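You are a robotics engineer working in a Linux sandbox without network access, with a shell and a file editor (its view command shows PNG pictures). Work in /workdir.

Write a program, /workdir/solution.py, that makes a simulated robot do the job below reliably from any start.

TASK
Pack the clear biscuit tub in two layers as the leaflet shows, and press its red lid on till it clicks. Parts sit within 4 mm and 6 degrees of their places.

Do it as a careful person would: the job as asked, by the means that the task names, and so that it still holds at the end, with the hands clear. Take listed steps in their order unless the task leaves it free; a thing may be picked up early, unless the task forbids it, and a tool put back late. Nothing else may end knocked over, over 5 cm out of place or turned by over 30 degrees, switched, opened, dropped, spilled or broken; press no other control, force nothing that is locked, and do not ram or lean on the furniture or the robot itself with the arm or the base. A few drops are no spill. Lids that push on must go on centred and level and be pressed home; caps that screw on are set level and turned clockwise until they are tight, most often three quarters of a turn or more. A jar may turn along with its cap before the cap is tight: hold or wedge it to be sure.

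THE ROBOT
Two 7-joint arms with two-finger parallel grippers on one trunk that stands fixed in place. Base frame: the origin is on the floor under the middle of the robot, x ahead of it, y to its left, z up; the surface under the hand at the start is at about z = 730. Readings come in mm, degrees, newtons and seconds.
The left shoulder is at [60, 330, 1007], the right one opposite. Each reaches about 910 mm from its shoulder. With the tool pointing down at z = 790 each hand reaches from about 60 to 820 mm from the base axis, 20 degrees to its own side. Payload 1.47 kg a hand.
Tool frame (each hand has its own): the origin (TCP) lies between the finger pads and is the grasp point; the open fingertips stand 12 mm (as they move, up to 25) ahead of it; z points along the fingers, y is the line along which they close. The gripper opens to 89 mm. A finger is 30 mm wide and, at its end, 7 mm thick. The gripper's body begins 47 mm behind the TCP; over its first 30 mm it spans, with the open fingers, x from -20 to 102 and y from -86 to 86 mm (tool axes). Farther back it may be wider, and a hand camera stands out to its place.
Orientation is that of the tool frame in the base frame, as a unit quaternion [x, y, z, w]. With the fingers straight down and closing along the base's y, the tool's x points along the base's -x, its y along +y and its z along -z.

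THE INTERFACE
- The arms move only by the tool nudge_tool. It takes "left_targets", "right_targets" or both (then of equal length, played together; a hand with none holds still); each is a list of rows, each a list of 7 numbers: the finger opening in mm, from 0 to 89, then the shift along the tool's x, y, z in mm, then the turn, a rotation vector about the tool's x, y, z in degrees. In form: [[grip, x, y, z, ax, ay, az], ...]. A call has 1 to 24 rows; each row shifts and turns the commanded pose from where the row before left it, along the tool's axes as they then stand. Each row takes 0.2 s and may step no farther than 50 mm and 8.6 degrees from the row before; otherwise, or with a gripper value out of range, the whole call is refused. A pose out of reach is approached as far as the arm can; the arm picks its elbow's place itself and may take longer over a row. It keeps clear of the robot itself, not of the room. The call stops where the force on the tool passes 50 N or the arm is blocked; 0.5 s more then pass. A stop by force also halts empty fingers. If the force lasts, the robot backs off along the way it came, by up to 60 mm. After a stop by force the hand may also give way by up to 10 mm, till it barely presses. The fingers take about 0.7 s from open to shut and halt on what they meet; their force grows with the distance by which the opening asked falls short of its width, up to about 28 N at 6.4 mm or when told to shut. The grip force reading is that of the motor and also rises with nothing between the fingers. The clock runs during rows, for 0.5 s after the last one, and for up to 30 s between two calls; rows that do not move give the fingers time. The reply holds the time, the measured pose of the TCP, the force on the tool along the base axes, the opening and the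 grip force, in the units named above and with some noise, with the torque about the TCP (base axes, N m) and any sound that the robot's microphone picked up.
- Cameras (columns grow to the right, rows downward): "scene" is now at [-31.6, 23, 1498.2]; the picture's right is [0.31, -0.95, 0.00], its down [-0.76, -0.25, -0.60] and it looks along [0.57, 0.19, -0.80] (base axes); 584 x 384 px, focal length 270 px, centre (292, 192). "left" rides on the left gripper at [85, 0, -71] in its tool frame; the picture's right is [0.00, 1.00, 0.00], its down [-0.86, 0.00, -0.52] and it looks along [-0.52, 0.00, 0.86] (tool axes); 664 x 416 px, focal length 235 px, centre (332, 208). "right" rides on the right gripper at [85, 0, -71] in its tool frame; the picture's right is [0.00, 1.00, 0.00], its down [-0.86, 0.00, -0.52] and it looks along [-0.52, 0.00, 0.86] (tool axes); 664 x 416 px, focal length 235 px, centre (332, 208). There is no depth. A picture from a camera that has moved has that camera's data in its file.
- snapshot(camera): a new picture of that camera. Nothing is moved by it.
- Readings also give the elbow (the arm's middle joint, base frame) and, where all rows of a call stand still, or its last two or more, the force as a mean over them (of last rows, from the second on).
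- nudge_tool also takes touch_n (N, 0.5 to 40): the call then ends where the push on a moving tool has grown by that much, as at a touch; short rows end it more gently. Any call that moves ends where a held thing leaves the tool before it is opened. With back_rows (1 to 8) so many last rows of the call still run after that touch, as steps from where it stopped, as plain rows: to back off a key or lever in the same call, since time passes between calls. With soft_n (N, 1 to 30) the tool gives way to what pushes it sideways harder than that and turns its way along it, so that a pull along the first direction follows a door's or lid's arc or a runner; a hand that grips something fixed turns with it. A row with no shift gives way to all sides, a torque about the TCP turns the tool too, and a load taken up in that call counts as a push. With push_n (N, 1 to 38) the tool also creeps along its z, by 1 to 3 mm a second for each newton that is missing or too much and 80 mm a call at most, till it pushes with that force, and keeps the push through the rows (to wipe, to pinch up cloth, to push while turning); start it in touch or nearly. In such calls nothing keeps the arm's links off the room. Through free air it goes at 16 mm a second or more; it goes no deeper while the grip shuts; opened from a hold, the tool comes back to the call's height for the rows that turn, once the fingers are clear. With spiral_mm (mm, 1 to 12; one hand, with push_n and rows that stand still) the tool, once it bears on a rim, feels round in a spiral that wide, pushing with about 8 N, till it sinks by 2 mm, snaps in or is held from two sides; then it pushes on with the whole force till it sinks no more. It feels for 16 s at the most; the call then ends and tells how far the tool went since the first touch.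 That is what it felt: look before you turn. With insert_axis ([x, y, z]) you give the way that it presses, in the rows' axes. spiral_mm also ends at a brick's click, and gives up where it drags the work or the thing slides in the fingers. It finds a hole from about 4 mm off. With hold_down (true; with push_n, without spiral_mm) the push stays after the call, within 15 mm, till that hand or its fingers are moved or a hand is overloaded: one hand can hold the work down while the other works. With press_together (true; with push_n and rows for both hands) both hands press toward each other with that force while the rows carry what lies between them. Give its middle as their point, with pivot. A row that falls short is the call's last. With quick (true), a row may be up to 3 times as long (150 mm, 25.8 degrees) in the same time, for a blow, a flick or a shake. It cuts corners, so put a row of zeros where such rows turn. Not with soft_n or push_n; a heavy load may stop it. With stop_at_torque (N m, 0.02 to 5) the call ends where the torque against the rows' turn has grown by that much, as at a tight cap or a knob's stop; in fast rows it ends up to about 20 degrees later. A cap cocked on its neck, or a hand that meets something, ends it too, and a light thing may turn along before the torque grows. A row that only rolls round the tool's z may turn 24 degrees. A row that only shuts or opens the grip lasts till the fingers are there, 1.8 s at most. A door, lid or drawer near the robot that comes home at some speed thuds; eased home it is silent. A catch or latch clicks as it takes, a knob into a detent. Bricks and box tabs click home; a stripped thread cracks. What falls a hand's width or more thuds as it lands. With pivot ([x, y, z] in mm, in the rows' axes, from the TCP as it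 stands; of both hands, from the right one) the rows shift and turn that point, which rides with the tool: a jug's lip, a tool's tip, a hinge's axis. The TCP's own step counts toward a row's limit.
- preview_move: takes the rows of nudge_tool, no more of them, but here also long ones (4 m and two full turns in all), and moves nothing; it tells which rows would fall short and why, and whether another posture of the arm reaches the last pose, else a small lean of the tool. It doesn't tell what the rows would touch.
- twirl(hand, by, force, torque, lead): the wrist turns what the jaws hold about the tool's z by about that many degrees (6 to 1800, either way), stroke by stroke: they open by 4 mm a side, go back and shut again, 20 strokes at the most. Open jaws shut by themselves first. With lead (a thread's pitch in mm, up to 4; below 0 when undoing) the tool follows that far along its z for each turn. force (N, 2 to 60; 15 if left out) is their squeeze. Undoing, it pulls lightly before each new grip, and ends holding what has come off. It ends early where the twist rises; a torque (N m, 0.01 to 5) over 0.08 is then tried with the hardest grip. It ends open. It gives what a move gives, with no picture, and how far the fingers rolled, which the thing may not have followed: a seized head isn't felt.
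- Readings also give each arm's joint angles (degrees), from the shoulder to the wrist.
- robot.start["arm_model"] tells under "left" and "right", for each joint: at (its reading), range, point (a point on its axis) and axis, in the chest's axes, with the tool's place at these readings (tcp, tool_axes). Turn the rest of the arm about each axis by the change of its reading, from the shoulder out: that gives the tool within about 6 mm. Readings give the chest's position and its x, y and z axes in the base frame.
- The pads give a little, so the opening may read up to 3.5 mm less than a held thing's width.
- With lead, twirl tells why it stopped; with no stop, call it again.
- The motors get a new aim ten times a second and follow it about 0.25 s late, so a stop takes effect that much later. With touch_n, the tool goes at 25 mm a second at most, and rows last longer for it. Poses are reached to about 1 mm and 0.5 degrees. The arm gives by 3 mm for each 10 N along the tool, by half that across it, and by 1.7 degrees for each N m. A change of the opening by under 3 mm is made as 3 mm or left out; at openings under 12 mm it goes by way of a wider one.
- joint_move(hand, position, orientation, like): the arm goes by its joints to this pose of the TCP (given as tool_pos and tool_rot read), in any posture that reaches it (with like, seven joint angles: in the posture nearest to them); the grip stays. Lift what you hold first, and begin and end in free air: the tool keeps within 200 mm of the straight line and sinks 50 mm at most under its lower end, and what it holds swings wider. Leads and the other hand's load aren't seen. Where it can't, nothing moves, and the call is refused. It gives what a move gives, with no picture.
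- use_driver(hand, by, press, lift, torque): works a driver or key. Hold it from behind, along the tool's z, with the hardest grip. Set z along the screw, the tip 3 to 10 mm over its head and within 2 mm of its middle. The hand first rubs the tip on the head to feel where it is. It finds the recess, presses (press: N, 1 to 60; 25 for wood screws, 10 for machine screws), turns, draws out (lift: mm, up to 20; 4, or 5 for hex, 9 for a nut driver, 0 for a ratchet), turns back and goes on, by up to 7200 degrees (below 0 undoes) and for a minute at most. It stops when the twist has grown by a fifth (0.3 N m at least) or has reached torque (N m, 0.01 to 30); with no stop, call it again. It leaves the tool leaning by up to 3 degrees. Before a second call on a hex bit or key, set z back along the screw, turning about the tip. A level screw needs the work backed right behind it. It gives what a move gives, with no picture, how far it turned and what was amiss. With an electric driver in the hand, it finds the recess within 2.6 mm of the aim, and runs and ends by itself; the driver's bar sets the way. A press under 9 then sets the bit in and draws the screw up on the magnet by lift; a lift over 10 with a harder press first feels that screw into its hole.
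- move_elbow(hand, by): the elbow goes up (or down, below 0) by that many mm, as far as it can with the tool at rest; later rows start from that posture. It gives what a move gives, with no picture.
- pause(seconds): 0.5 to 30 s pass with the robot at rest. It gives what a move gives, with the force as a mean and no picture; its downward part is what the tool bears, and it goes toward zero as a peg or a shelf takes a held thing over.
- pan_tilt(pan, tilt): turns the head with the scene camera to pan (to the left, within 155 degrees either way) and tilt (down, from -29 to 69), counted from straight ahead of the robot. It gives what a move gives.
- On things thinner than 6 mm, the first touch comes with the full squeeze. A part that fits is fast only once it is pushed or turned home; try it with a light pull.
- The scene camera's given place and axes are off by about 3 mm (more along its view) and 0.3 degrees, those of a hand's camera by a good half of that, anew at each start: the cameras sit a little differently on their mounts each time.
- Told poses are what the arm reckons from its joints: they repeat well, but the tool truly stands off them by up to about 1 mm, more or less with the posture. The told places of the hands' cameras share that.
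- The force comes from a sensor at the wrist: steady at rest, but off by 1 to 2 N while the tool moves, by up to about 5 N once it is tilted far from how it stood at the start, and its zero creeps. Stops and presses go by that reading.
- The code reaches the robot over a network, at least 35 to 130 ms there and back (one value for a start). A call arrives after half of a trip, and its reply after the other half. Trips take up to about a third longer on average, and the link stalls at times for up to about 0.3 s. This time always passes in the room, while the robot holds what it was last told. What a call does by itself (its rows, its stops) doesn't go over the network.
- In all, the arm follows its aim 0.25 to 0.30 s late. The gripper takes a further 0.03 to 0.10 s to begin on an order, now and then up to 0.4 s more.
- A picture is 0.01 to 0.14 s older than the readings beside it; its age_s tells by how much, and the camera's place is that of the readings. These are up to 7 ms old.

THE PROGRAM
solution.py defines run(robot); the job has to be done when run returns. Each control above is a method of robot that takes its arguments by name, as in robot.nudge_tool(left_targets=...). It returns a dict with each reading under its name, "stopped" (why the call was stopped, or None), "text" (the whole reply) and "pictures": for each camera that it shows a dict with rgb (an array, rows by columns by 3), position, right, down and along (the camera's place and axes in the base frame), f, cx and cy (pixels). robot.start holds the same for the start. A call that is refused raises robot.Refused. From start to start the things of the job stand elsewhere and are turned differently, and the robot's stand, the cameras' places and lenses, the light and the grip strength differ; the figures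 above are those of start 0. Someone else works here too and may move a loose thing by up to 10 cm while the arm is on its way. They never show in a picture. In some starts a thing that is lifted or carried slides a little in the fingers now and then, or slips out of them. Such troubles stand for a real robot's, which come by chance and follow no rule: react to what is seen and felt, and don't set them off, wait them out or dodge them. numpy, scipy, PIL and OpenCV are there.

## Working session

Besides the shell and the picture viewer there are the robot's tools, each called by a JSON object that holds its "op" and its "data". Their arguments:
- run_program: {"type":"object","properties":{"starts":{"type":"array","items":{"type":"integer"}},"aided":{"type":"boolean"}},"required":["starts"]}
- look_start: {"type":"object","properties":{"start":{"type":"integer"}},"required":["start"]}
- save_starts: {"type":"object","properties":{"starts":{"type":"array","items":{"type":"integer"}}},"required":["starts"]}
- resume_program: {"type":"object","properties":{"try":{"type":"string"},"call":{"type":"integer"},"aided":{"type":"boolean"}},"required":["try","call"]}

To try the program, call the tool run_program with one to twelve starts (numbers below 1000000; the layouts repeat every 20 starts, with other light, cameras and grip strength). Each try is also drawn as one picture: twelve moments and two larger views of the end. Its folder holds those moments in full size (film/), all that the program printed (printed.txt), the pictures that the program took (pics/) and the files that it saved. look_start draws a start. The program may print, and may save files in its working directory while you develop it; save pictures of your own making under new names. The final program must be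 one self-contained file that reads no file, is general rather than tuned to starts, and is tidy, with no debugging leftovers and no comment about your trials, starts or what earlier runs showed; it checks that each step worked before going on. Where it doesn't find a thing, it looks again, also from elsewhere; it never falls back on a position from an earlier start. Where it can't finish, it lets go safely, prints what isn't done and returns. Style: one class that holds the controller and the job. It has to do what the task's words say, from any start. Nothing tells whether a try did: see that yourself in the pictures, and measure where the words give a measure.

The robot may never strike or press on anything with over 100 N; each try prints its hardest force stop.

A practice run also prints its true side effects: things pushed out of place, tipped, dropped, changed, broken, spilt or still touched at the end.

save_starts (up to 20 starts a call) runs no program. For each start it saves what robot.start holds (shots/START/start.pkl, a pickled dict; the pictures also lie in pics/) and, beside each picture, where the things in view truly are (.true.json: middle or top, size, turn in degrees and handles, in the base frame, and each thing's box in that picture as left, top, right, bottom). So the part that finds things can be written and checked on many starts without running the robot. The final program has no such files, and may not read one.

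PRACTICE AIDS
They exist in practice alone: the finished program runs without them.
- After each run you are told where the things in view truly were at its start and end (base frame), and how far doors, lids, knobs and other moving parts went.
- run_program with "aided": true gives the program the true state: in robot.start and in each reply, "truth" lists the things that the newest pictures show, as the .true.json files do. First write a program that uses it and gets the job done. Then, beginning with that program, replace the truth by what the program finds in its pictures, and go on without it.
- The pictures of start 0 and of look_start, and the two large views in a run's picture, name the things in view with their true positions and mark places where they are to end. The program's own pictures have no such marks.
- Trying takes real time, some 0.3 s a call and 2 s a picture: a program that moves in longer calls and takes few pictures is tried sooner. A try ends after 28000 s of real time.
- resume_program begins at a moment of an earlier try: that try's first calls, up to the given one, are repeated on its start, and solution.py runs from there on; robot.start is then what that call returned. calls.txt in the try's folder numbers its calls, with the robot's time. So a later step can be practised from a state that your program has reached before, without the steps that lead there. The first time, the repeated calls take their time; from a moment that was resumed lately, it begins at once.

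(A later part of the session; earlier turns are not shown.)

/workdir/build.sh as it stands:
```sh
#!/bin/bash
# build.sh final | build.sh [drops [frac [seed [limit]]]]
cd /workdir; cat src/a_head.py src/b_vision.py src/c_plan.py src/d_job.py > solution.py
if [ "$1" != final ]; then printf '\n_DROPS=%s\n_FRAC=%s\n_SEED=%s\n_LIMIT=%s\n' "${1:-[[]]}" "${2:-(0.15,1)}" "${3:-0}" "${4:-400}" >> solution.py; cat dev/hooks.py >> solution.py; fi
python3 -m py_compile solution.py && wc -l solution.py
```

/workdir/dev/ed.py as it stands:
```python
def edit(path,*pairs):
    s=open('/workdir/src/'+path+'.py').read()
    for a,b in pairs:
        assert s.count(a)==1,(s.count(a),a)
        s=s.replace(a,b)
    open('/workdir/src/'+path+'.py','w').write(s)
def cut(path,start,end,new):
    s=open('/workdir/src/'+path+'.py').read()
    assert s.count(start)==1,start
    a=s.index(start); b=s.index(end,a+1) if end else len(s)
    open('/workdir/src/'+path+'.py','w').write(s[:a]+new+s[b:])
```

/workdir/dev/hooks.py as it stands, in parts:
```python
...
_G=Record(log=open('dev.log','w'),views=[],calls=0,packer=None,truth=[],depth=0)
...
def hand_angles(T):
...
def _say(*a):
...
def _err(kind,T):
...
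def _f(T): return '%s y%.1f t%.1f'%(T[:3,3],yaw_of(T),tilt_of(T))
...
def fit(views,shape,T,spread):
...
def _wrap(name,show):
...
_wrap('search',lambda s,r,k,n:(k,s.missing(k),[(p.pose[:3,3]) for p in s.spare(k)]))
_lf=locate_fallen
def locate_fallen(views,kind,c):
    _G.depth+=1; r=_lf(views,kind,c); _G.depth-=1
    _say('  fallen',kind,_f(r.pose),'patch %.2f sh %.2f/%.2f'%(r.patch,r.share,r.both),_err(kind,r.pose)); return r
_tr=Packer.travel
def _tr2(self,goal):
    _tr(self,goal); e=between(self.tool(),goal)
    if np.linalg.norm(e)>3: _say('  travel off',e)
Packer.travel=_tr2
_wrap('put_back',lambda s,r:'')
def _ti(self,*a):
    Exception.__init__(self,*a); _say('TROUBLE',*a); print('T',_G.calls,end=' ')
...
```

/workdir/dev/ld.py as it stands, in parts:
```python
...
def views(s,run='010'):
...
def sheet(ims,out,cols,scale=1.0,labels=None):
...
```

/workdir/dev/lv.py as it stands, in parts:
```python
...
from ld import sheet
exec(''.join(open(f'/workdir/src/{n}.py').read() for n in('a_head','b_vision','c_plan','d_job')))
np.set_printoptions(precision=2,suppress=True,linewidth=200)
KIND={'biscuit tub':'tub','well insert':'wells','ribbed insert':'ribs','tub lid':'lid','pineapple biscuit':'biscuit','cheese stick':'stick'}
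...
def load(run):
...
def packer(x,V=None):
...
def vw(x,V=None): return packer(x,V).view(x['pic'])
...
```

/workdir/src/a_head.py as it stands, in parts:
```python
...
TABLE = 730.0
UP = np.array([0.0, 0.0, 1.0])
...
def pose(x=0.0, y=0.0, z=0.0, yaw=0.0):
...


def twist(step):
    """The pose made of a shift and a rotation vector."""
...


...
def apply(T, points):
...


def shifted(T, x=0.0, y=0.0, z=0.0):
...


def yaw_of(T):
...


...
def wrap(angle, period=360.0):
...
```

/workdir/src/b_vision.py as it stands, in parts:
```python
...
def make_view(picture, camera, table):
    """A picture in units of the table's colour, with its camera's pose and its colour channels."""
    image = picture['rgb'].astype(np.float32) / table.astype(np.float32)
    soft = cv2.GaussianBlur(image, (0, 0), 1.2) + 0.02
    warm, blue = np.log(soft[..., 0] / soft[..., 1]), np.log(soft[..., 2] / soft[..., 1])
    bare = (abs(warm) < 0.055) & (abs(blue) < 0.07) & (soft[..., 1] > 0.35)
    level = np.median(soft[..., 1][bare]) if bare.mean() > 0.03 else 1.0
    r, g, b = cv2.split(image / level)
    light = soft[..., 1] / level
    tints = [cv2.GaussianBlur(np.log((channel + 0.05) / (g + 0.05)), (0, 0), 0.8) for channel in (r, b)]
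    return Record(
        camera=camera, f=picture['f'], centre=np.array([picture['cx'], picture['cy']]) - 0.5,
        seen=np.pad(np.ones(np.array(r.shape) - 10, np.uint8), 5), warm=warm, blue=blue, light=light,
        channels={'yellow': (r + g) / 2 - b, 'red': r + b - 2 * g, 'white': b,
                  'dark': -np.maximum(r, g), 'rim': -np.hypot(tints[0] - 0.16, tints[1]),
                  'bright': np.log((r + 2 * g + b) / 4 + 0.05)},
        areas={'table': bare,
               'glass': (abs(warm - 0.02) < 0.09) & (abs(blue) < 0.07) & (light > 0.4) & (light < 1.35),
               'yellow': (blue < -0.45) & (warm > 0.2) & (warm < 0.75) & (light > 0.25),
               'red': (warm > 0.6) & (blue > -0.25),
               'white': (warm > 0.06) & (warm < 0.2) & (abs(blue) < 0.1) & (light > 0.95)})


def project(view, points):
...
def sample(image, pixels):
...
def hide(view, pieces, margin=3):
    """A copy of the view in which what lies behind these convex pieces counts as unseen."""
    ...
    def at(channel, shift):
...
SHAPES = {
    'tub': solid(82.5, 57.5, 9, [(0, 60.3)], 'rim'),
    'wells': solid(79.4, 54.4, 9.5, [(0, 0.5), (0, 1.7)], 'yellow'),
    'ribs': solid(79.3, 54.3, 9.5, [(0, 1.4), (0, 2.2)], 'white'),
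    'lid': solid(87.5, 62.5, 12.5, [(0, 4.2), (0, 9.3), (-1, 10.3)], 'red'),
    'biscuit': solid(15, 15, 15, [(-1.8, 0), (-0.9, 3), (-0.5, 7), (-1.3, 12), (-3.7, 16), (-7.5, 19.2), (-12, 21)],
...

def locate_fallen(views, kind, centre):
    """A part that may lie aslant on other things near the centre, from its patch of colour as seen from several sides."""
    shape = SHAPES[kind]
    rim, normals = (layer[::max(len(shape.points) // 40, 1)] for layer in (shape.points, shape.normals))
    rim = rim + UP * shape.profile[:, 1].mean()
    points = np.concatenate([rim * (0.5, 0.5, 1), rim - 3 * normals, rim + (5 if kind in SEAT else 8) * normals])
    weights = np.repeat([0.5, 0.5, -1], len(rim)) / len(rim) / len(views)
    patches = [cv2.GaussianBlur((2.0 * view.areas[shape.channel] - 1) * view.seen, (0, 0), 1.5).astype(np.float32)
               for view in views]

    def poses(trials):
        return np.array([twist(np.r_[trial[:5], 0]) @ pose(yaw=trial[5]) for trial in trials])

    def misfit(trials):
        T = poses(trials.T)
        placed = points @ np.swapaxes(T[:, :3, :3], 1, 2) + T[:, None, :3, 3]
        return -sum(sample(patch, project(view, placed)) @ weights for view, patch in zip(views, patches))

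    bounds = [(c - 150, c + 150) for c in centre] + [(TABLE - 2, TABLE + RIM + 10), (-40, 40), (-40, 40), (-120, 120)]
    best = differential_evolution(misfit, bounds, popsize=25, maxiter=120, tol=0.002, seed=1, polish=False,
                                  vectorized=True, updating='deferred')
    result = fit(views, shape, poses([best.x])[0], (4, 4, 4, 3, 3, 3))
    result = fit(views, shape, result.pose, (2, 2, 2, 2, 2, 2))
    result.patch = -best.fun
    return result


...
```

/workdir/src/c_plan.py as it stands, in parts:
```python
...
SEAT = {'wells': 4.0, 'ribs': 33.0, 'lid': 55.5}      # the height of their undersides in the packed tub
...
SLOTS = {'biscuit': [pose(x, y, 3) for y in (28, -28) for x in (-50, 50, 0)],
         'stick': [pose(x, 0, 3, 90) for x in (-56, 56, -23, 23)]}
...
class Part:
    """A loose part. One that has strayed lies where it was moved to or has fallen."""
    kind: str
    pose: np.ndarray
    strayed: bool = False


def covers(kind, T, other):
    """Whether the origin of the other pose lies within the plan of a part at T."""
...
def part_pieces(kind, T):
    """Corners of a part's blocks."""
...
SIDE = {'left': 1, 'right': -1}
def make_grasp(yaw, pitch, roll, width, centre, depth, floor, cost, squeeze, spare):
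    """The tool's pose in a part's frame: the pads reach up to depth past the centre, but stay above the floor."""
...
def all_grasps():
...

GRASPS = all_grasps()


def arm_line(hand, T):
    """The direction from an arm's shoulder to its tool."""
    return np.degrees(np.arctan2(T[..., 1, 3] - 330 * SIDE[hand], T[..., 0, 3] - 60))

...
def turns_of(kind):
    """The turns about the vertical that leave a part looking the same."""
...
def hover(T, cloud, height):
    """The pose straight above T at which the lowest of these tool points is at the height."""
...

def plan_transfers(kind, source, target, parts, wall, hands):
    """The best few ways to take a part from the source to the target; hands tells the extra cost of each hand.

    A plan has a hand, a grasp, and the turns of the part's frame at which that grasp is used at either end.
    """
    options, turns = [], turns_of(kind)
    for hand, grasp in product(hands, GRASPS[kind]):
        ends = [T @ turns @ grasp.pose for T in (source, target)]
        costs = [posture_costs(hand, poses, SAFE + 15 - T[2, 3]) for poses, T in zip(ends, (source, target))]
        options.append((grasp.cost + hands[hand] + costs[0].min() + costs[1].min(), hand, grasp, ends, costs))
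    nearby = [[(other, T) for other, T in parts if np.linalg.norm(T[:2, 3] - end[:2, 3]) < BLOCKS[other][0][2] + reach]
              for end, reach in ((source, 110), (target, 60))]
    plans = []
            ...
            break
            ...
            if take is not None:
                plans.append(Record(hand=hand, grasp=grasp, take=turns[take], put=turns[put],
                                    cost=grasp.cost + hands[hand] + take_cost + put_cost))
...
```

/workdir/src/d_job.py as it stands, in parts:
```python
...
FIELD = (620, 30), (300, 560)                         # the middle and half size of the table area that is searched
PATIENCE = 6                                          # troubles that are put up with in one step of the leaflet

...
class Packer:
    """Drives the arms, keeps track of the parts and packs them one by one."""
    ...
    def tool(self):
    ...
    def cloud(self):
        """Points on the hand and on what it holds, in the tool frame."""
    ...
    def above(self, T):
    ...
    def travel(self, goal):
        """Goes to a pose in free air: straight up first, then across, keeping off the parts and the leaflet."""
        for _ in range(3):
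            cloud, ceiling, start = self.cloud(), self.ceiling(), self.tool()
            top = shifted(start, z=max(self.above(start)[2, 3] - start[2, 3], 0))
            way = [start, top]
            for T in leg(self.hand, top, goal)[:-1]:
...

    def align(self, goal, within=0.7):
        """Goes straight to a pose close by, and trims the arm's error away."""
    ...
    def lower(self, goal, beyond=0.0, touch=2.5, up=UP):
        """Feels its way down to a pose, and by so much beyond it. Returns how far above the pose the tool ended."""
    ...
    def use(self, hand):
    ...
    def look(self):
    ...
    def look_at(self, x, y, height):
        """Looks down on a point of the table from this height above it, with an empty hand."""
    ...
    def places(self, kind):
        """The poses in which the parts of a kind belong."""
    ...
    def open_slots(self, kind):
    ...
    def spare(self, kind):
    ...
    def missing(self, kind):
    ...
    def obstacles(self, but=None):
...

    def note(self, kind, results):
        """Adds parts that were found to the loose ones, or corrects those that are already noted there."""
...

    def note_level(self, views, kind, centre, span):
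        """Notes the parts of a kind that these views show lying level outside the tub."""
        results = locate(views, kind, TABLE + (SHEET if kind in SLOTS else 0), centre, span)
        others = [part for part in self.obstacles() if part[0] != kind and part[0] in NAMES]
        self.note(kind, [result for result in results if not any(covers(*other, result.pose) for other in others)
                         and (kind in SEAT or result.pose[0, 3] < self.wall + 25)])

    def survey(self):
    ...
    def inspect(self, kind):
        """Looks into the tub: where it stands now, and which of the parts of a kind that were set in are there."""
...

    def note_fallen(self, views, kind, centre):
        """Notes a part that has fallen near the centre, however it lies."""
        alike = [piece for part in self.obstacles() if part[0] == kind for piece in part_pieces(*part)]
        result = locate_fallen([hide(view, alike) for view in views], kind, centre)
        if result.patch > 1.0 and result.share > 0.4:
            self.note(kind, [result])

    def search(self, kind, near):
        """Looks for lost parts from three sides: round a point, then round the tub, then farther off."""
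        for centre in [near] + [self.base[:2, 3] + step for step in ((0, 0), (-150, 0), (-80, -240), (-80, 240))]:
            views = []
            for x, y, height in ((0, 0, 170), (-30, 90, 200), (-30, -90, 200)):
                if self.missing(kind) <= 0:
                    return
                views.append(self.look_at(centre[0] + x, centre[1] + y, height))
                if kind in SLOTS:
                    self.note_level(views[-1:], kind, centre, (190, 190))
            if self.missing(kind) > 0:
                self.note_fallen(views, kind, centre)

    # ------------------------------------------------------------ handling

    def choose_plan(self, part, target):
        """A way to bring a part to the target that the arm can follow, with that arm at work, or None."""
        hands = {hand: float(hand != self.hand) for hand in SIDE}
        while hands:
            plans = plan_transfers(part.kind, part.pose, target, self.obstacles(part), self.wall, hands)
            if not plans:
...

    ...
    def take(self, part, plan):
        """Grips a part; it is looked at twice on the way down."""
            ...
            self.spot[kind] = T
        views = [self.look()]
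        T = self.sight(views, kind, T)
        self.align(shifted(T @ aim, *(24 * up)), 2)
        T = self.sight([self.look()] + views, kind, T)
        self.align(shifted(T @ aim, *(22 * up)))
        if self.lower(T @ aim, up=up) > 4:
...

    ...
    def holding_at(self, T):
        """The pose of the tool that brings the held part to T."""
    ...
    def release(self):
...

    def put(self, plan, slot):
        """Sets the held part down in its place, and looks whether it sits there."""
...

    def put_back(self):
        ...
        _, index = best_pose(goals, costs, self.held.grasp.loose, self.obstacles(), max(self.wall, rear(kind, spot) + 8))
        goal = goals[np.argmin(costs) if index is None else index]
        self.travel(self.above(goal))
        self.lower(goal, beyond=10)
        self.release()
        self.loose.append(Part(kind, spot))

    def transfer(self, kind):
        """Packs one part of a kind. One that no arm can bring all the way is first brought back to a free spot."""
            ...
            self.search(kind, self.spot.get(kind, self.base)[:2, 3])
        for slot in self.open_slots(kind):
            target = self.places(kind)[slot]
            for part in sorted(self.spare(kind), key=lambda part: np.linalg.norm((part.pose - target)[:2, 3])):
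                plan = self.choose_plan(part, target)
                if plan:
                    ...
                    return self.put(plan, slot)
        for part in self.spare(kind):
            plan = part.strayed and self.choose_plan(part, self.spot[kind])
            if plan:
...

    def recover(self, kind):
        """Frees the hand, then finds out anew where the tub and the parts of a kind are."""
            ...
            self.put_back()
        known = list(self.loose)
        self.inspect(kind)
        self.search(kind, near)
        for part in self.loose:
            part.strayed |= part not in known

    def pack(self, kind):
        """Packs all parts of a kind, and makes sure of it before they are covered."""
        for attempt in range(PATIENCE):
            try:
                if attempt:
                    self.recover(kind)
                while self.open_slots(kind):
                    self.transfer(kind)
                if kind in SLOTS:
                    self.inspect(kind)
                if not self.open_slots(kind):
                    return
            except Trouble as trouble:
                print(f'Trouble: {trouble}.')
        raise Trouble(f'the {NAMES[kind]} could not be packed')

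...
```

View /tmp/m.png

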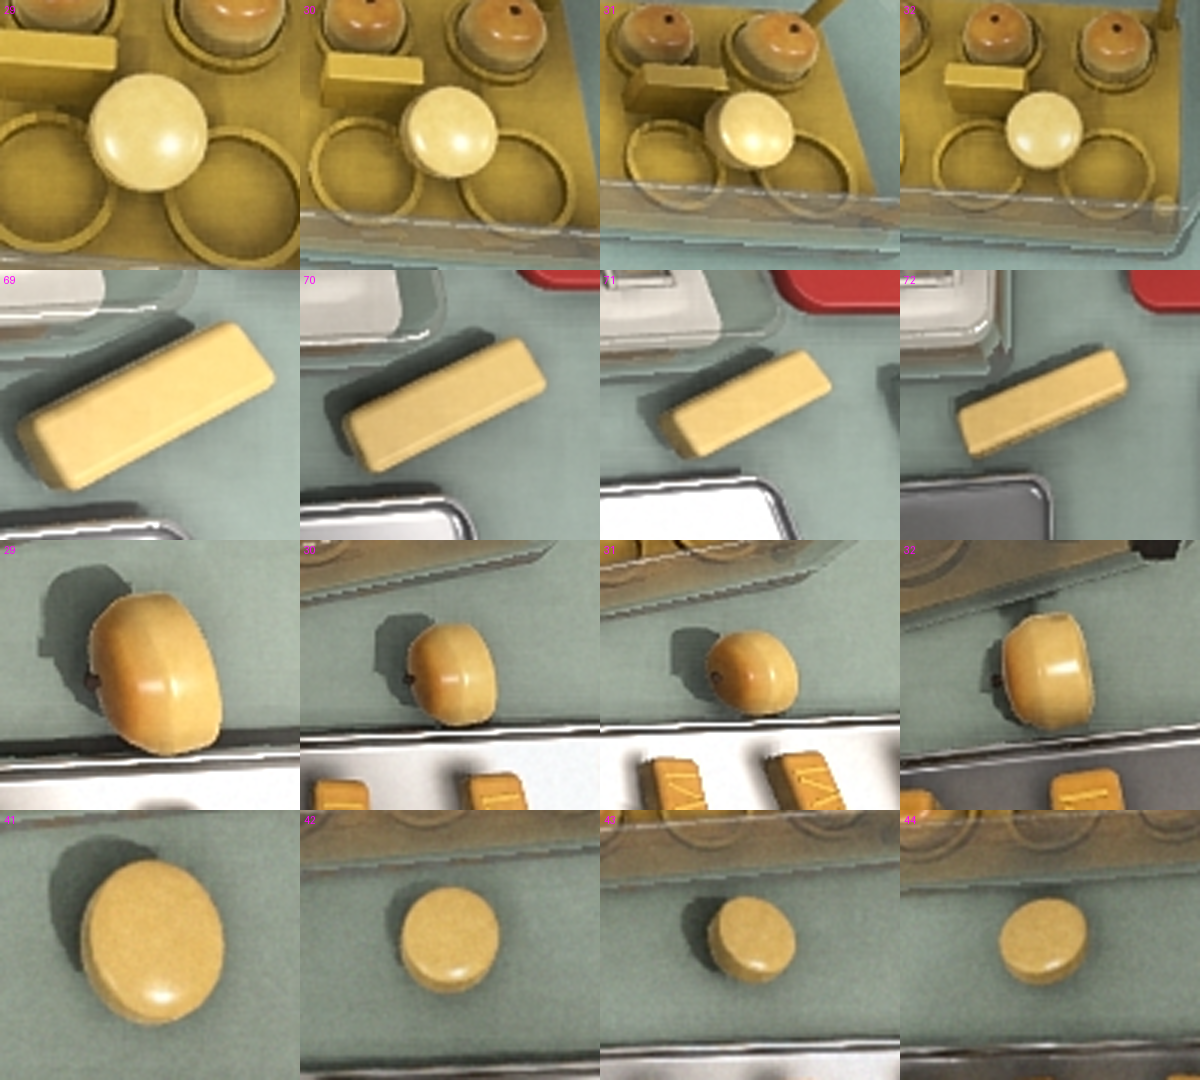

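```bash
cd /workdir && cat > /tmp/t4.py <<'EOF'
exec(open('/workdir/dev/lv.py').read().split("if __name__")[0])
def st(v,P,lab):
    u=project(v,P); ok=sample(v.seen,u)>0.99
    if ok.sum()<3: return
    print(lab,*['%s %s'%(n,np.percentile(sample(getattr(v,n),u)[ok],(10,50,90))) for n in('warm','blue','light')])
disc=np.array([(x,y,0) for x in range(-7,8,2) for y in range(-7,8,2) if 9<x*x+y*y<60],float)
for run,i0,p in [('025_start1',29,(546,-18,759)),('025_start2',69,(564,14,745)),('025_start6',29,(541,23,757)),('025_start9',41,(540,177,751))]:
    V=load(run)
    for i in range(i0,i0+3): st(vw(V[i],V),disc*(0.6 if '2' in run[-1] else 1)+p,run+' upset')
for run in ['023_start0','023_start3','023_start8','023_start12','023_start14','023_start15','023_start17','023_start18']:
    V=load(run)
    for x in V:
        if 'inspect' in x['where']:
            v=vw(x,V); B=x['state']['base']
            if not x['state']['filled']['ribs']:
                st(v,np.concatenate([apply(B@pose(z=7+20)@pose(*s[:2,3]),disc) for s in SLOTS['biscuit']]),run+' btop ')
                st(v,apply(B,[(x_,y_,7) for x_ in(-70,-60,-50,-40,-30,30,40,50,60,70) for y_ in(-3,0,3)]),run+' wells')
            else: st(v,np.concatenate([apply(B@pose(z=36+15)@s@pose(z=-3),disc*(3,0.6,0)) for s in SLOTS['stick']]),run+' stop ')
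EOF
python3 /tmp/t4.py
```

```text
025_start1 upset warm [0.22 0.25 0.26] blue [-0.43 -0.41 -0.27] light [1.33 1.34 1.42]
025_start1 upset warm [0.19 0.25 0.26] blue [-0.43 -0.4  -0.19] light [1.26 1.29 1.42]
025_start1 upset warm [0.2  0.27 0.28] blue [-0.43 -0.42 -0.29] light [1.12 1.16 1.28]
025_start2 upset warm [0.2  0.21 0.23] blue [-0.38 -0.37 -0.36] light [1.29 1.31 1.32]
025_start2 upset warm [0.25 0.25 0.25] blue [-0.38 -0.37 -0.36] light [1.22 1.24 1.26]
025_start2 upset warm [0.25 0.25 0.25] blue [-0.39 -0.39 -0.38] light [1.24 1.25 1.27]
025_start6 upset warm [0.21 0.28 0.38] blue [-0.61 -0.45 -0.31] light [0.98 1.21 1.36]
025_start6 upset warm [0.22 0.28 0.39] blue [-0.63 -0.45 -0.31] light [0.93 1.17 1.33]
025_start6 upset warm [0.23 0.27 0.37] blue [-0.59 -0.45 -0.39] light [0.97 1.17 1.28]
025_start9 upset warm [0.26 0.27 0.28] blue [-0.48 -0.46 -0.42] light [1.17 1.19 1.2 ]
025_start9 upset warm [0.26 0.26 0.27] blue [-0.47 -0.46 -0.45] light [1.21 1.23 1.24]
025_start9 upset warm [0.27 0.27 0.28] blue [-0.48 -0.46 -0.44] light [1.04 1.05 1.08]
023_start0 btop  warm [0.33 0.35 0.5 ] blue [-0.97 -0.84 -0.74] light [0.57 0.8  0.94]
023_start0 wells warm [0.32 0.33 0.33] blue [-0.85 -0.83 -0.79] light [0.87 0.95 1.04]
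023_start0 btop  warm [0.45 0.5  0.52] blue [-0.86 -0.79 -0.64] light [0.69 0.82 0.93]
023_start0 wells warm [0.32 0.33 0.34] blue [-0.83 -0.81 -0.76] light [0.82 0.91 0.96]
023_start0 stop  warm [0.37 0.41 0.44] blue [-0.92 -0.88 -0.82] light [0.83 0.92 0.99]
023_start3 btop  warm [0.48 0.52 0.55] blue [-0.82 -0.76 -0.65] light [0.6  0.66 0.75]
023_start3 wells warm [0.35 0.35 0.36] blue [-0.76 -0.74 -0.7 ] light [0.64 0.69 0.74]
023_start3 stop  warm [0.13 0.14 0.46] blue [-0.88 -0.02  0.  ] light [0.72 0.83 1.  ]
023_start3 stop  warm [0.39 0.43 0.47] blue [-0.91 -0.86 -0.81] light [0.71 0.77 0.85]
023_start8 btop  warm [0.48 0.53 0.55] blue [-0.88 -0.77 -0.65] light [0.62 0.76 0.9 ]
023_start8 wells warm [0.35 0.36 0.37] blue [-0.82 -0.8  -0.77] light [0.8  0.86 0.91]
023_start8 stop  warm [0.4  0.43 0.48] blue [-0.91 -0.86 -0.8 ] light [0.77 0.85 0.95]
023_start12 btop  warm [0.32 0.35 0.46] blue [-1.01 -0.82 -0.66] light [0.56 0.81 0.95]
023_start12 wells warm [0.33 0.33 0.34] blue [-0.84 -0.8  -0.75] light [0.86 0.98 1.02]
023_start12 btop  warm [0.45 0.49 0.52] blue [-0.86 -0.79 -0.61] light [0.75 0.87 0.98]
023_start12 wells warm [0.33 0.34 0.34] blue [-0.84 -0.81 -0.77] light [0.86 0.97 1.01]
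023_start12 stop  warm [0.37 0.4  0.43] blue [-0.89 -0.84 -0.79] light [0.92 1.07 1.14]
023_start14 btop  warm [0.45 0.49 0.52] blue [-0.84 -0.78 -0.67] light [0.66 0.79 0.89]
023_start14 wells warm [0.33 0.33 0.34] blue [-0.82 -0.77 -0.75] light [0.75 0.84 0.93]
023_start14 stop  warm [0.39 0.42 0.47] blue [-0.93 -0.86 -0.81] light [0.78 0.88 1.08]
023_start15 btop  warm [0.46 0.51 0.54] blue [-0.86 -0.78 -0.67] light [0.71 0.84 0.96]
023_start15 wells warm [0.34 0.34 0.36] blue [-0.84 -0.77 -0.73] light [0.79 0.92 1.04]
023_start15 stop  warm [0.38 0.41 0.45] blue [-0.92 -0.86 -0.82] light [0.88 1.02 1.11]
023_start17 btop  warm [0.45 0.5  0.52] blue [-0.84 -0.76 -0.65] light [0.69 0.76 0.87]
023_start17 wells warm [0.33 0.34 0.34] blue [-0.81 -0.76 -0.73] light [0.77 0.8  0.84]
023_start17 stop  warm [0.38 0.41 0.44] blue [-0.9  -0.85 -0.8 ] light [0.77 0.85 0.91]
023_start18 btop  warm [0.47 0.52 0.55] blue [-0.88 -0.81 -0.67] light [0.67 0.8  0.92]
023_start18 wells warm [0.34 0.35 0.36] blue [-0.85 -0.82 -0.79] light [0.84 0.89 0.99]
023_start18 stop  warm [0.38 0.42 0.46] blue [-0.95 -0.89 -0.82] light [0.89 1.04 1.13]
```

```bash
cd /workdir && cp -r src src_v2 && python3 - <<'EOF'
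exec(open('/workdir/dev/ed.py').read())
edit('b_vision',
("""               'red': (warm > 0.6)""","""               'baked': (blue < -0.3) & (warm > 0.18) & (warm < 0.75) & ((blue > -0.58) & (light > 0.7) | (warm > 0.375)),
               'red': (warm > 0.6)"""),
('''def locate_fallen(views, kind, centre):
    """A part that may lie aslant on other things near the centre, from its patch of colour as seen from several sides."""
    shape = SHAPES[kind]
''','''def locate_fallen(views, kind, centre, known):
    """The pose of a part that may lie aslant on other things near the centre, or None.

    It is found by its patch of colour as seen from several sides; known are convex pieces that it can't be.
    """
    shape = SHAPES[kind]
    area = 'baked' if kind in SLOTS else shape.channel
'''),
("""    patches = [cv2.GaussianBlur((2.0 * view.areas[shape.channel] - 1) * view.seen, (0, 0), 1.5).astype(np.float32)
               for view in views]
""","""    patches = [(2.0 * view.areas[area] * hide(view, known).seen - 1) * view.seen for view in views]
    patches = [cv2.GaussianBlur(patch.astype(np.float32), (0, 0), 1.5) for patch in patches]
"""),
("""    result = fit(views, shape, poses([best.x])[0], (4, 4, 4, 3, 3, 3))
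    result = fit(views, shape, result.pose, (2, 2, 2, 2, 2, 2))
    result.patch = -best.fun
    return result
""","""    T = poses([best.x])[0]
    global PATCH; PATCH = -best.fun
    if kind in SLOTS:
        middle = apply(T, UP * shape.profile[:, 1].mean())
        return pose(*middle[:2], max(middle[2] - shape.profile[-1, 1] / 2, TABLE), yaw_of(T)) if best.fun < -1.0 else None
    result = fit(views, shape, fit(views, shape, T, (4, 4, 4, 3, 3, 3)).pose, (2, 2, 2, 2, 2, 2))
    return result.pose if best.fun < -1.0 and result.share > 0.4 else None


def browning(views, kind, T):
    \"\"\"Whether the browned top of a biscuit or stick at T is up, and else the level direction in which it faces.\"\"\"
    normals = np.array([twist((0, 0, 0, *turn, 0))[:3, 2] for turn in product(range(-60, 61, 10), repeat=2)])
    radii = np.r_[SHAPES[kind].half, SHAPES[kind].profile[-1, 1] / 2]
    points, normals = apply(T, radii * (UP + 0.9 * normals)), normals @ T[:3, :3].T
    warm, weight = 0.0, 1e-6
    for view in views:
        pixels, sight = project(view, points), view.camera[:3, 3] - T[:3, 3]
        facing = np.maximum(normals @ sight / np.linalg.norm(sight) - 0.3, 0) * sample(view.seen, pixels)
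        warm, weight = warm + facing * sample(view.warm, pixels), weight + facing
    upward = normals[:, 2] > 0.9
    return warm[upward].sum() / weight[upward].sum(), (warm - weight * warm.sum() / weight.sum()) @ normals[:, :2] / weight.sum()
"""))
EOF
cat > /tmp/t5.py <<'EOF'
exec(open('/workdir/dev/lv.py').read().split("if __name__")[0])
ims=[]
for run,kind,i0 in [('025_start1','biscuit',29),('025_start2','biscuit',17),('025_start2','stick',69),('025_start4','biscuit',27),('025_start4','stick',71),('025_start6','biscuit',29),('025_start7','biscuit',29),('025_start9','biscuit',41)]:
    V=load(run); idx=[i for i in range(i0,min(i0+6,len(V))) if 'search' in V[i]['where']][:3]
    idx=idx if len(idx)==3 else list(range(i0,idx[-1]+1))
    P=packer(V[idx[-1]],V); views=[vw(V[i],V) for i in idx]
    known=[p for k,T in P.obstacles() if k==kind or k=='stick' for p in part_pieces(k,T)]
    T=locate_fallen(views,kind,V[idx[0]]['tool'][:2,3],known)
    s=''
    if T is not None:
        c=apply(T,(0,0,10.5 if kind=='biscuit' else 7.5)); t=min((t for i in idx for t in V[i]['truth'] if KIND.get(t['name'])==kind),key=lambda t:np.linalg.norm(t['centre']-c))
        s=(c,c-t['centre'],round(wrap(yaw_of(T)-t['yaw']-90,180)),t['tilt'],browning(views,kind,T))
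    print(run,kind,idx,round(PATCH,2),s)
    if run[-1] in '126':
        im=V[idx[0]]['pic']['rgb'].copy(); im[views[0].areas['baked']]=(255,0,255); ims.append(im[::-1,::-1])
sheet(ims,'/tmp/m.png',2,0.9,list(range(len(ims))))
EOF
python3 /tmp/t5.py
```

```text
025_start1 biscuit [30, 31, 32] 1.47 (array([544.23, -21.69, 751.34]), array([-1.77, -3.69,  1.34]), 88, 163, (np.float64(0.24464692091475604), array([ 0., -0.])))
025_start2 biscuit [17, 18] 1.61 (array([623.21, 111.72, 746.98]), array([ 78.21, 191.72,   1.98]), -63, 0, (np.float64(0.3778525384099215), array([-0., -0.])))
025_start2 stick [70, 71, 72] 1.98 (array([564.07,  15.29, 740.96]), array([0.07, 1.29, 3.96]), 0, 180, (np.float64(0.2583384701606468), array([ 0., -0.])))
025_start4 biscuit [27, 28] 1.91 (array([531.08, -40.4 , 740.5 ]), array([ 1.08, -1.4 , -0.5 ]), 79, 0, (np.float64(0.4850023799714756), array([0.01, 0.01])))
025_start4 stick [71, 72] 1.88 (array([508.18,  38.92, 737.5 ]), array([ 1.18, -1.08,  0.5 ]), 0, 0, (np.float64(0.40674094974190333), array([0., 0.])))
025_start6 biscuit [29, 30, 31] 1.85 (array([540.34,  20.97, 745.5 ]), array([-0.66, -2.03,  1.5 ]), -37, 84, (np.float64(0.26214305370863306), array([-0.  ,  0.04])))
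025_start7 biscuit [29, 30] 1.64 (array([630.73,  48.3 , 746.18]), array([-32.27,   1.3 ,  -1.82]), -43, 0, (np.float64(0.396982309970972), array([-0., -0.])))
025_start9 biscuit [42, 43, 44] 1.9 (array([541.5 , 175.74, 745.25]), array([ 1.5 , -1.26,  4.25]), -18, 166, (np.float64(0.26995846249601047), array([0., 0.])))
```

View /tmp/m.png

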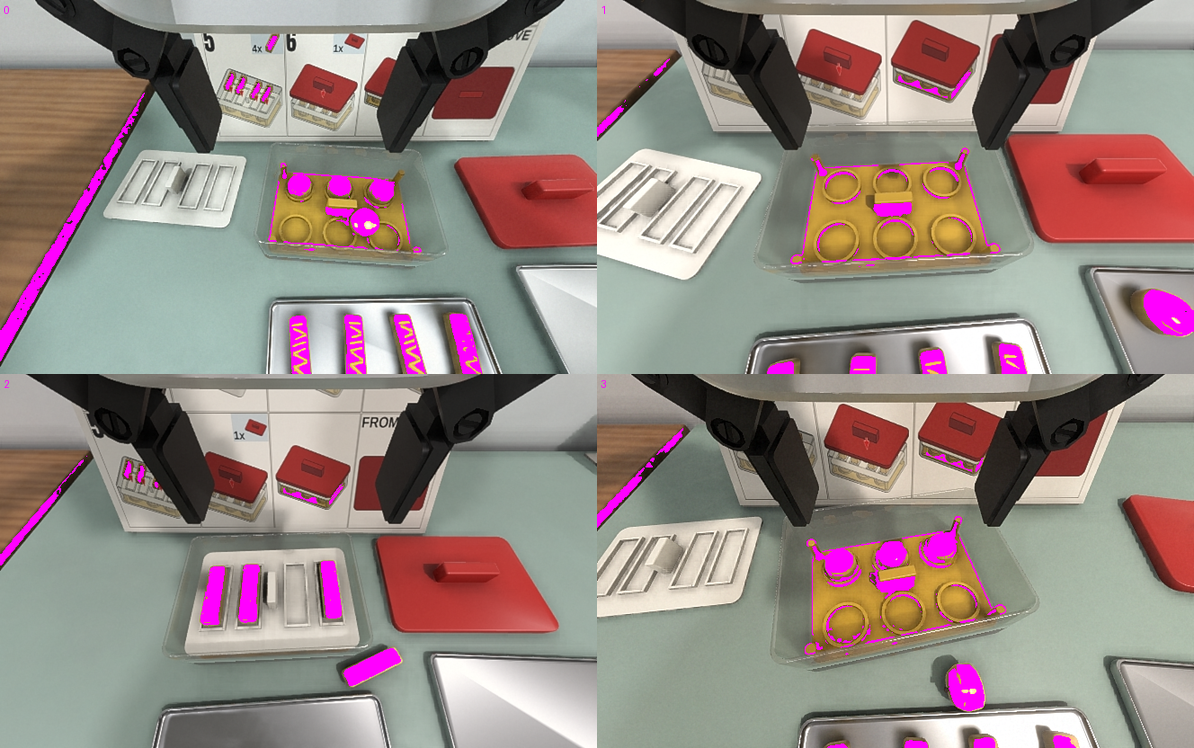

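```bash
cd /workdir && python3 - <<'EOF'
exec(open('/workdir/dev/ed.py').read())
edit('b_vision',
("""               'baked': (blue < -0.3) & (warm > 0.18) & (warm < 0.75) & ((blue > -0.58) & (light > 0.7) | (warm > 0.375)),
""","""               'stick': baked, 'biscuit': baked & (2 * warm + blue > 0),
"""),
("""    light = soft[..., 1] / level
""","""    light = soft[..., 1] / level
    baked = (blue < -0.28) & (warm > 0.18) & (warm < 0.75) & (light > 0.3)
"""),
("area = 'baked' if kind","area = kind if kind"),
("(0, 0), 1.5) for patch in patches]","(0, 0), 3) for patch in patches]"))
EOF
sed -i "s/areas\['baked'\]/areas[kind]/" /tmp/t5.py; python3 /tmp/t5.py
```

```text
025_start1 biscuit [30, 31, 32] 1.49 (array([545.51, -17.92, 752.87]), array([-0.49,  0.08,  2.87]), -13, 163, (np.float64(0.25088595597448965), array([0.01, 0.  ])))
025_start2 biscuit [17, 18] 0.83 
025_start2 stick [70, 71, 72] 1.84 (array([564.33,  15.09, 737.5 ]), array([0.33, 1.09, 0.5 ]), -1, 180, (np.float64(0.25850649480430105), array([0., 0.])))
025_start4 biscuit [27, 28] 1.85 (array([529.94, -39.71, 740.5 ]), array([-0.06, -0.71, -0.5 ]), 8, 0, (np.float64(0.4754587893075068), array([0.01, 0.  ])))
025_start4 stick [71, 72] 1.94 (array([507. ,  39.6, 737.5]), array([ 0. , -0.4,  0.5]), 1, 0, (np.float64(0.39697275840418317), array([ 0., -0.])))
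025_start6 biscuit [29, 30, 31] 1.78 (array([540.68,  20.49, 743.1 ]), array([-0.32, -2.51, -0.9 ]), -8, 84, (np.float64(0.26677876980117843), array([-0.  ,  0.04])))
025_start7 biscuit [29, 30] 1.01 (array([506.57,   0.79, 740.5 ]), array([ 1.57,  0.79, -4.5 ]), 66, 0, (np.float64(0.45605626685603984), array([0.01, 0.01])))
025_start9 biscuit [42, 43, 44] 1.75 (array([541.63, 176.57, 742.67]), array([ 1.63, -0.43,  1.67]), 21, 166, (np.float64(0.26944799998228386), array([0., 0.])))
```

View /tmp/m.png

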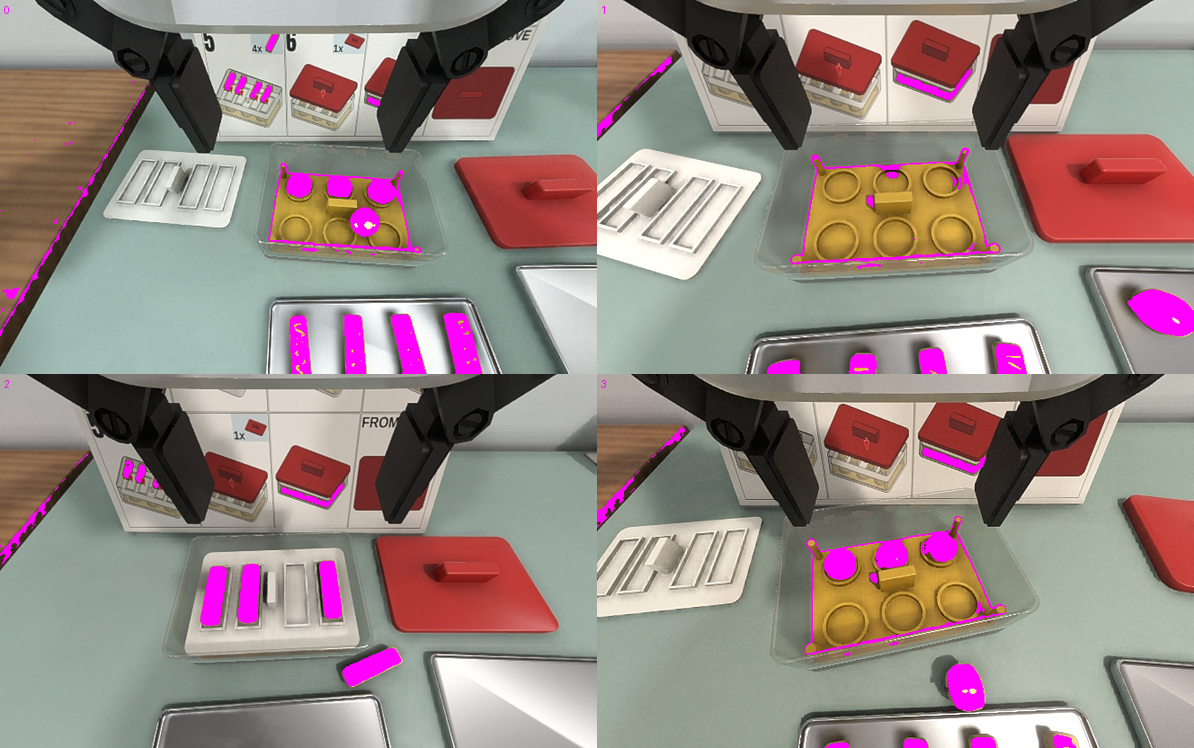

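```bash
cd /workdir && ls runs/025_start2 | head; python3 - <<'EOF'
exec(open('/workdir/dev/ed.py').read())
edit('b_vision',
("    global PATCH; PATCH = -best.fun\n",""),
("    return warm[upward].sum() / weight[upward].sum(), (warm - weight * warm.sum() / weight.sum()) @ normals[:, :2] / weight.sum()\n",
 "    return warm[upward].sum() > 0.33 * weight[upward].sum(), (warm - weight * warm.sum() / weight.sum()) @ normals[:, :2]\n"))
edit('c_plan',
('''    """A loose part. One that has strayed lies where it was moved to or has fallen."""
    kind: str
    pose: np.ndarray
    strayed: bool = False
''','''    """A loose part."""
    kind: str
    pose: np.ndarray
    strayed: bool = False                             # it lies where it was moved to or has fallen
    tumbled: bool = False                             # a fallen biscuit or stick whose pose is only roughly known
    upset: bool = False                               # its top isn't up, but more toward its +y
'''),
("GRASPS = all_grasps()\n","""GRASPS = all_grasps()

# To roll an upset part over: a leaning grasp at the pads' lower corner, and the angle by which the part is turned.
ROLLS = {'biscuit': (make_grasp(-90, 45, 0, 28.5, (0, -4.2, 15.7), 5, 1.2, 0, 4.5, 14), 103),
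         'stick': (make_grasp(-90, 30, 0, 58, (0, -6.1, 11), 3, 1.2, 0, 4.5, 12), 65)}
"""),
("def plan_transfers(kind, source, target, parts, wall, hands):","def plan_transfers(part, target, parts, wall, hands):"),
("take a part from the source to the target;","take a part to the target;"),
("""is used at either end.
    \"\"\"
    options, turns = [], turns_of(kind)
""","""is used at either end.
    An upset part has the same turn at both ends, and is best gripped across its sides.
    \"\"\"
    kind, source = part.kind, part.pose
    options, turns = [], turns_of(kind)
"""),
("""        options.append((grasp.cost""","""        if part.upset:
            costs = [costs[0] + costs[1] + 6 * (ends[0][:, :3, 1] @ source[:3, 1]) ** 2, np.zeros(len(turns))]
        options.append((grasp.cost"""),
("put=turns[put],","put=turns[take if part.upset else put],"))
edit('d_job',
("""            cloud, ceiling, start = self.cloud(), self.ceiling(), self.tool()
            top = shifted(start, z=max(self.above(start)[2, 3] - start[2, 3], 0))
""","""            cloud, start = self.cloud(), self.tool()
            ceiling = self.ceiling() + (18 if self.held and self.held.kind in SEAT else 0)      # a plate may sag
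            top = max(start, hover(start, cloud, ceiling), key=lambda at: at[2, 3])
"""),
("""        self.note(kind, [result for result in results if not any(covers(*other, result.pose) for other in others)
                         and (kind in SEAT or result.pose[0, 3] < self.wall + 25)])
""","""        for T in (result.pose for result in results if not any(covers(*other, result.pose) for other in others)):
            if kind in SLOTS and not (T[0, 3] < self.wall + 25 and browning(views, kind, T)[0]):
                continue
            known = [part for part in self.spare(kind) if np.linalg.norm((part.pose - T)[:2, 3]) < 14]
            if known:
                known[0].pose = T
            elif self.missing(kind) > 0:
                self.loose.append(Part(kind, T))
"""),
("show lying level outside the tub.","show upright and level outside the tub, or corrects their poses."),
("plan_transfers(part.kind, part.pose, target,","plan_transfers(part, target,"),
("""        views = [self.look()]
        T = self.sight(views, kind, T)
        self.align(shifted(T @ aim, *(24 * up)), 2)
        T = self.sight([self.look()] + views, kind, T)
""","""        if not part.tumbled:
            views = [self.look()]
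            T = self.sight(views, kind, T)
            self.align(shifted(T @ aim, *(24 * up)), 2)
            T = self.sight([self.look()] + views, kind, T)
"""),
("""        goal = goals[np.argmin(costs) if index is None else index]
        self.travel(self.above(goal))
        self.lower(goal, beyond=10)
        self.release()
        self.loose.append(Part(kind, spot))
""","""        self.set_down(goals[np.argmin(costs) if index is None else index])
        self.loose.append(Part(kind, spot))

    def retrieve(self, part):
        \"\"\"Brings a tumbled part to the place that the well insert has left, and rolls it over there if it is upset.

        Tells whether an arm could get at it.
        \"\"\"
        kind, spot = part.kind, self.spot['wells']
        hand = 'left' if spot[1, 3] > 0 else 'right'
        target = pose(*spot[:2, 3], TABLE, arm_line(hand, spot) + 10 * SIDE[hand] + 90)
        plan = self.choose_plan(part, target)
        if not plan:
            return False
        self.take(part, plan)
        self.set_down(self.holding_at(target @ plan.put))
        if part.upset:
            part.pose = target
            self.loose.append(part)
            grasp, angle = ROLLS[kind]
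            middle = pose(z=SHAPES[kind].profile[-1, 1] / 2)
            roll = middle @ pose(yaw=165 * SIDE[hand]) @ twist((0, 0, 0, angle, 0, 0)) @ np.linalg.inv(middle)
            self.use(hand)
            self.take(part, Record(grasp=grasp, take=np.eye(4)))
            self.set_down(self.holding_at(target @ roll))
        self.search(kind, spot[:2, 3])
        return True
"""),
("""    def put(self, plan, slot):""","""    def set_down(self, goal):
        \"\"\"Lowers the held part outside the tub till it touches, with the tool at about this pose, and lets go.\"\"\"
        self.travel(self.above(goal))
        self.lower(goal, beyond=10)
        self.release()

    def put(self, plan, slot):"""),
("""        for slot in self.open_slots(kind):
            target = self.places(kind)[slot]
            for part in sorted(self.spare(kind), key=lambda part: np.linalg.norm((part.pose - target)[:2, 3])):
""","""        if any(part.tumbled and self.retrieve(part) for part in self.spare(kind)):
            return
        ready = [part for part in self.spare(kind) if not part.tumbled]
        for slot in self.open_slots(kind):
            target = self.places(kind)[slot]
            for part in sorted(ready, key=lambda part: np.linalg.norm((part.pose - target)[:2, 3])):
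"""),
("""        for part in self.spare(kind):
            plan = part.strayed""","""        for part in ready:
            plan = part.strayed"""),
("""        known = list(self.loose)
        self.inspect(kind)
        self.search(kind, near)
        for part in self.loose:
            part.strayed |= part not in known
""","""        self.inspect(kind)
        self.search(kind, near)
"""),
("""        for attempt in range(PATIENCE):
            try:
                if attempt:
                    self.recover(kind)
                while self.open_slots(kind):
                    self.transfer(kind)
                if kind in SLOTS:
                    self.inspect(kind)
                if not self.open_slots(kind):
                    return
            except Trouble as trouble:
                print(f'Trouble: {trouble}.')
""","""        troubled = False
        for _ in range(len(self.open_slots(kind)) + PATIENCE):
            try:
                if troubled:
                    self.recover(kind)
                troubled = False
                if self.open_slots(kind):
                    self.transfer(kind)
                if kind in SLOTS and not self.open_slots(kind):
                    self.inspect(kind)
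                if not self.open_slots(kind):
                    return
            except Trouble as trouble:
                print(f'Trouble: {trouble}.')
                troubled = True
"""),
("PATIENCE = 6                                          # troubles that are put up with in one step of the leaflet",
 "PATIENCE = 9                                          # extra attempts in one step of the leaflet"))
cut('d_job','    def note(self, kind, results):','    def note_level(','')
cut('d_job','    def note_fallen(','    # ------------------------------------------------------------ handling','''    def note_fallen(self, views, kind, centre):
        """Notes a part that has fallen near the centre, however it lies."""
        alike = [part for part in self.obstacles() if part[0] == kind or part[0] == 'stick' and kind == 'biscuit']
        T = locate_fallen(views, kind, centre, [piece for part in alike for piece in part_pieces(*part)])
        if T is not None and kind in SLOTS:
            upright, side = browning(views, kind, T)
            T = max(T @ turns_of(kind), key=lambda turned: turned[:2, 1] @ side)
            self.loose.append(Part(kind, T, tumbled=True, upset=not upright))
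        elif T is not None:
            self.loose.append(Part(kind, T))

    def search(self, kind, near):
        """Looks for lost parts from three sides: round a point, then round the tub, then farther off."""
        known, views = list(self.loose), []
        centres = [near] + [self.base[:2, 3] + step for step in ((0, 0), (-150, 0), (-80, -240), (-80, 240))]
        for centre, (k, (x, y, height)) in product(centres, enumerate(((0, 0, 170), (-30, 90, 200), (-30, -90, 200)))):
            if self.missing(kind) <= 0:
                break
            views = views[:k] + [self.look_at(centre[0] + x, centre[1] + y, height)]
            if kind in SLOTS:
                self.note_level(views[-1:], kind, centre, (190, 190))
            if len(views) == 3 and self.missing(kind) > 0:
                self.note_fallen(views, kind, centre)
        for part in self.loose:
            part.strayed |= part not in known

''')
s=open('/workdir/dev/hooks.py').read()
a=s.index('_lf=locate_fallen'); b=s.index('_tr=Packer.travel')
s=s[:a]+'''_lf=locate_fallen
def locate_fallen(views,kind,*a):
    _G.depth+=1; r=_lf(views,kind,*a); _G.depth-=1
    _say('  fallen',kind,*((None,) if r is None else (_f(r),_err(kind,r)))); return r
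_br=browning
def browning(views,kind,T):
    r=_br(views,kind,T)
    if not r[0] or len(views)==3: _say('  browning',kind,T[:3,3],r[0],'%.0f'%np.degrees(np.arctan2(r[1][1],r[1][0])))
    return r
_wrap('set_down',lambda s,r,g:'%s q %s'%(hand_angles(g),np.array(s.reading[s.hand+'_joint angles']).round().astype(int)))
'''+s[b:]
open('/workdir/dev/hooks.py','w').write(s)
EOF
./build.sh "[['biscuit','stick']]" "(0.3,1)" 0 170
cat > /tmp/t6.py <<'EOF'
exec(open('/workdir/dev/lv.py').read().split("if __name__")[0])
for d in sorted(glob.glob('/workdir/runs/02[67]_*')):
    V=load(d.split('/')[-1]); views=[vw(x,V) for x in V[:2] ]
    P=V[6]['state']['loose']; print(d[-3:],[int(browning(views,p.kind,p.pose)[0]) for p in P if p.kind in SLOTS],end='; ')
EOF
python3 /tmp/t6.py
```

```text
calls.txt
dev.log
film
film.png
pics
printed.txt
solution.py
views.pkl
1459 solution.py
200 [1, 1, 1, 1, 1, 1, 1, 1, 1]; 203 [1, 1, 1, 1, 1, 1, 1, 1, 1, 1]; 208 [1, 1, 1, 1, 1, 1, 1, 1, 1, 1]; 212 [1, 1, 1, 1, 1, 1, 1, 1, 1, 1]; 214 [1, 1, 1, 1, 1, 1, 1, 1, 1, 1]; 215 [1, 1, 1, 1, 1, 1, 1, 1, 1, 1]; 217 [1, 1, 1, 1, 1, 1, 1, 1, 1]; 218 [1, 1, 1, 1, 1, 1, 1, 1, 1, 1]; 230 [1, 1, 1, 1, 1, 1, 1, 1, 1, 1]; 231 [1, 1, 1, 1, 1, 1, 1, 1]; 233 [1, 1, 1, 1, 1, 1, 1, 1]; 245 [1, 1, 1, 1, 1, 1, 1, 1, 1]; 110 [1, 1, 1, 1, 1, 1, 1, 1, 1, 1]; 111 [1, 1, 1, 1, 1, 1, 1, 1, 1]; 301 [1, 1, 1, 1, 1, 1, 1, 1, 1]; 302 [1, 1, 1, 1, 1, 1, 1, 1, 1, 1]; 304 [1, 1, 1, 1, 1, 1, 1, 1, 1, 1]; 306 [1, 1, 1, 1, 1, 1, 1, 1, 1, 1]; 307 [1, 1, 1, 1, 1, 1, 1, 1, 1, 1]; 309 [1, 1, 1, 1, 1, 1, 1, 1, 1]; 310 [1, 1, 1, 1, 1, 1, 1, 1, 1, 1]; 313 [1, 1, 1, 1, 1, 1, 1, 1, 1, 1]; 316 [1, 1, 1, 1, 1, 1, 1, 1, 1, 1]; 319 [1, 1, 1, 1, 1, 1, 1, 1, 1, 1]; 
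```

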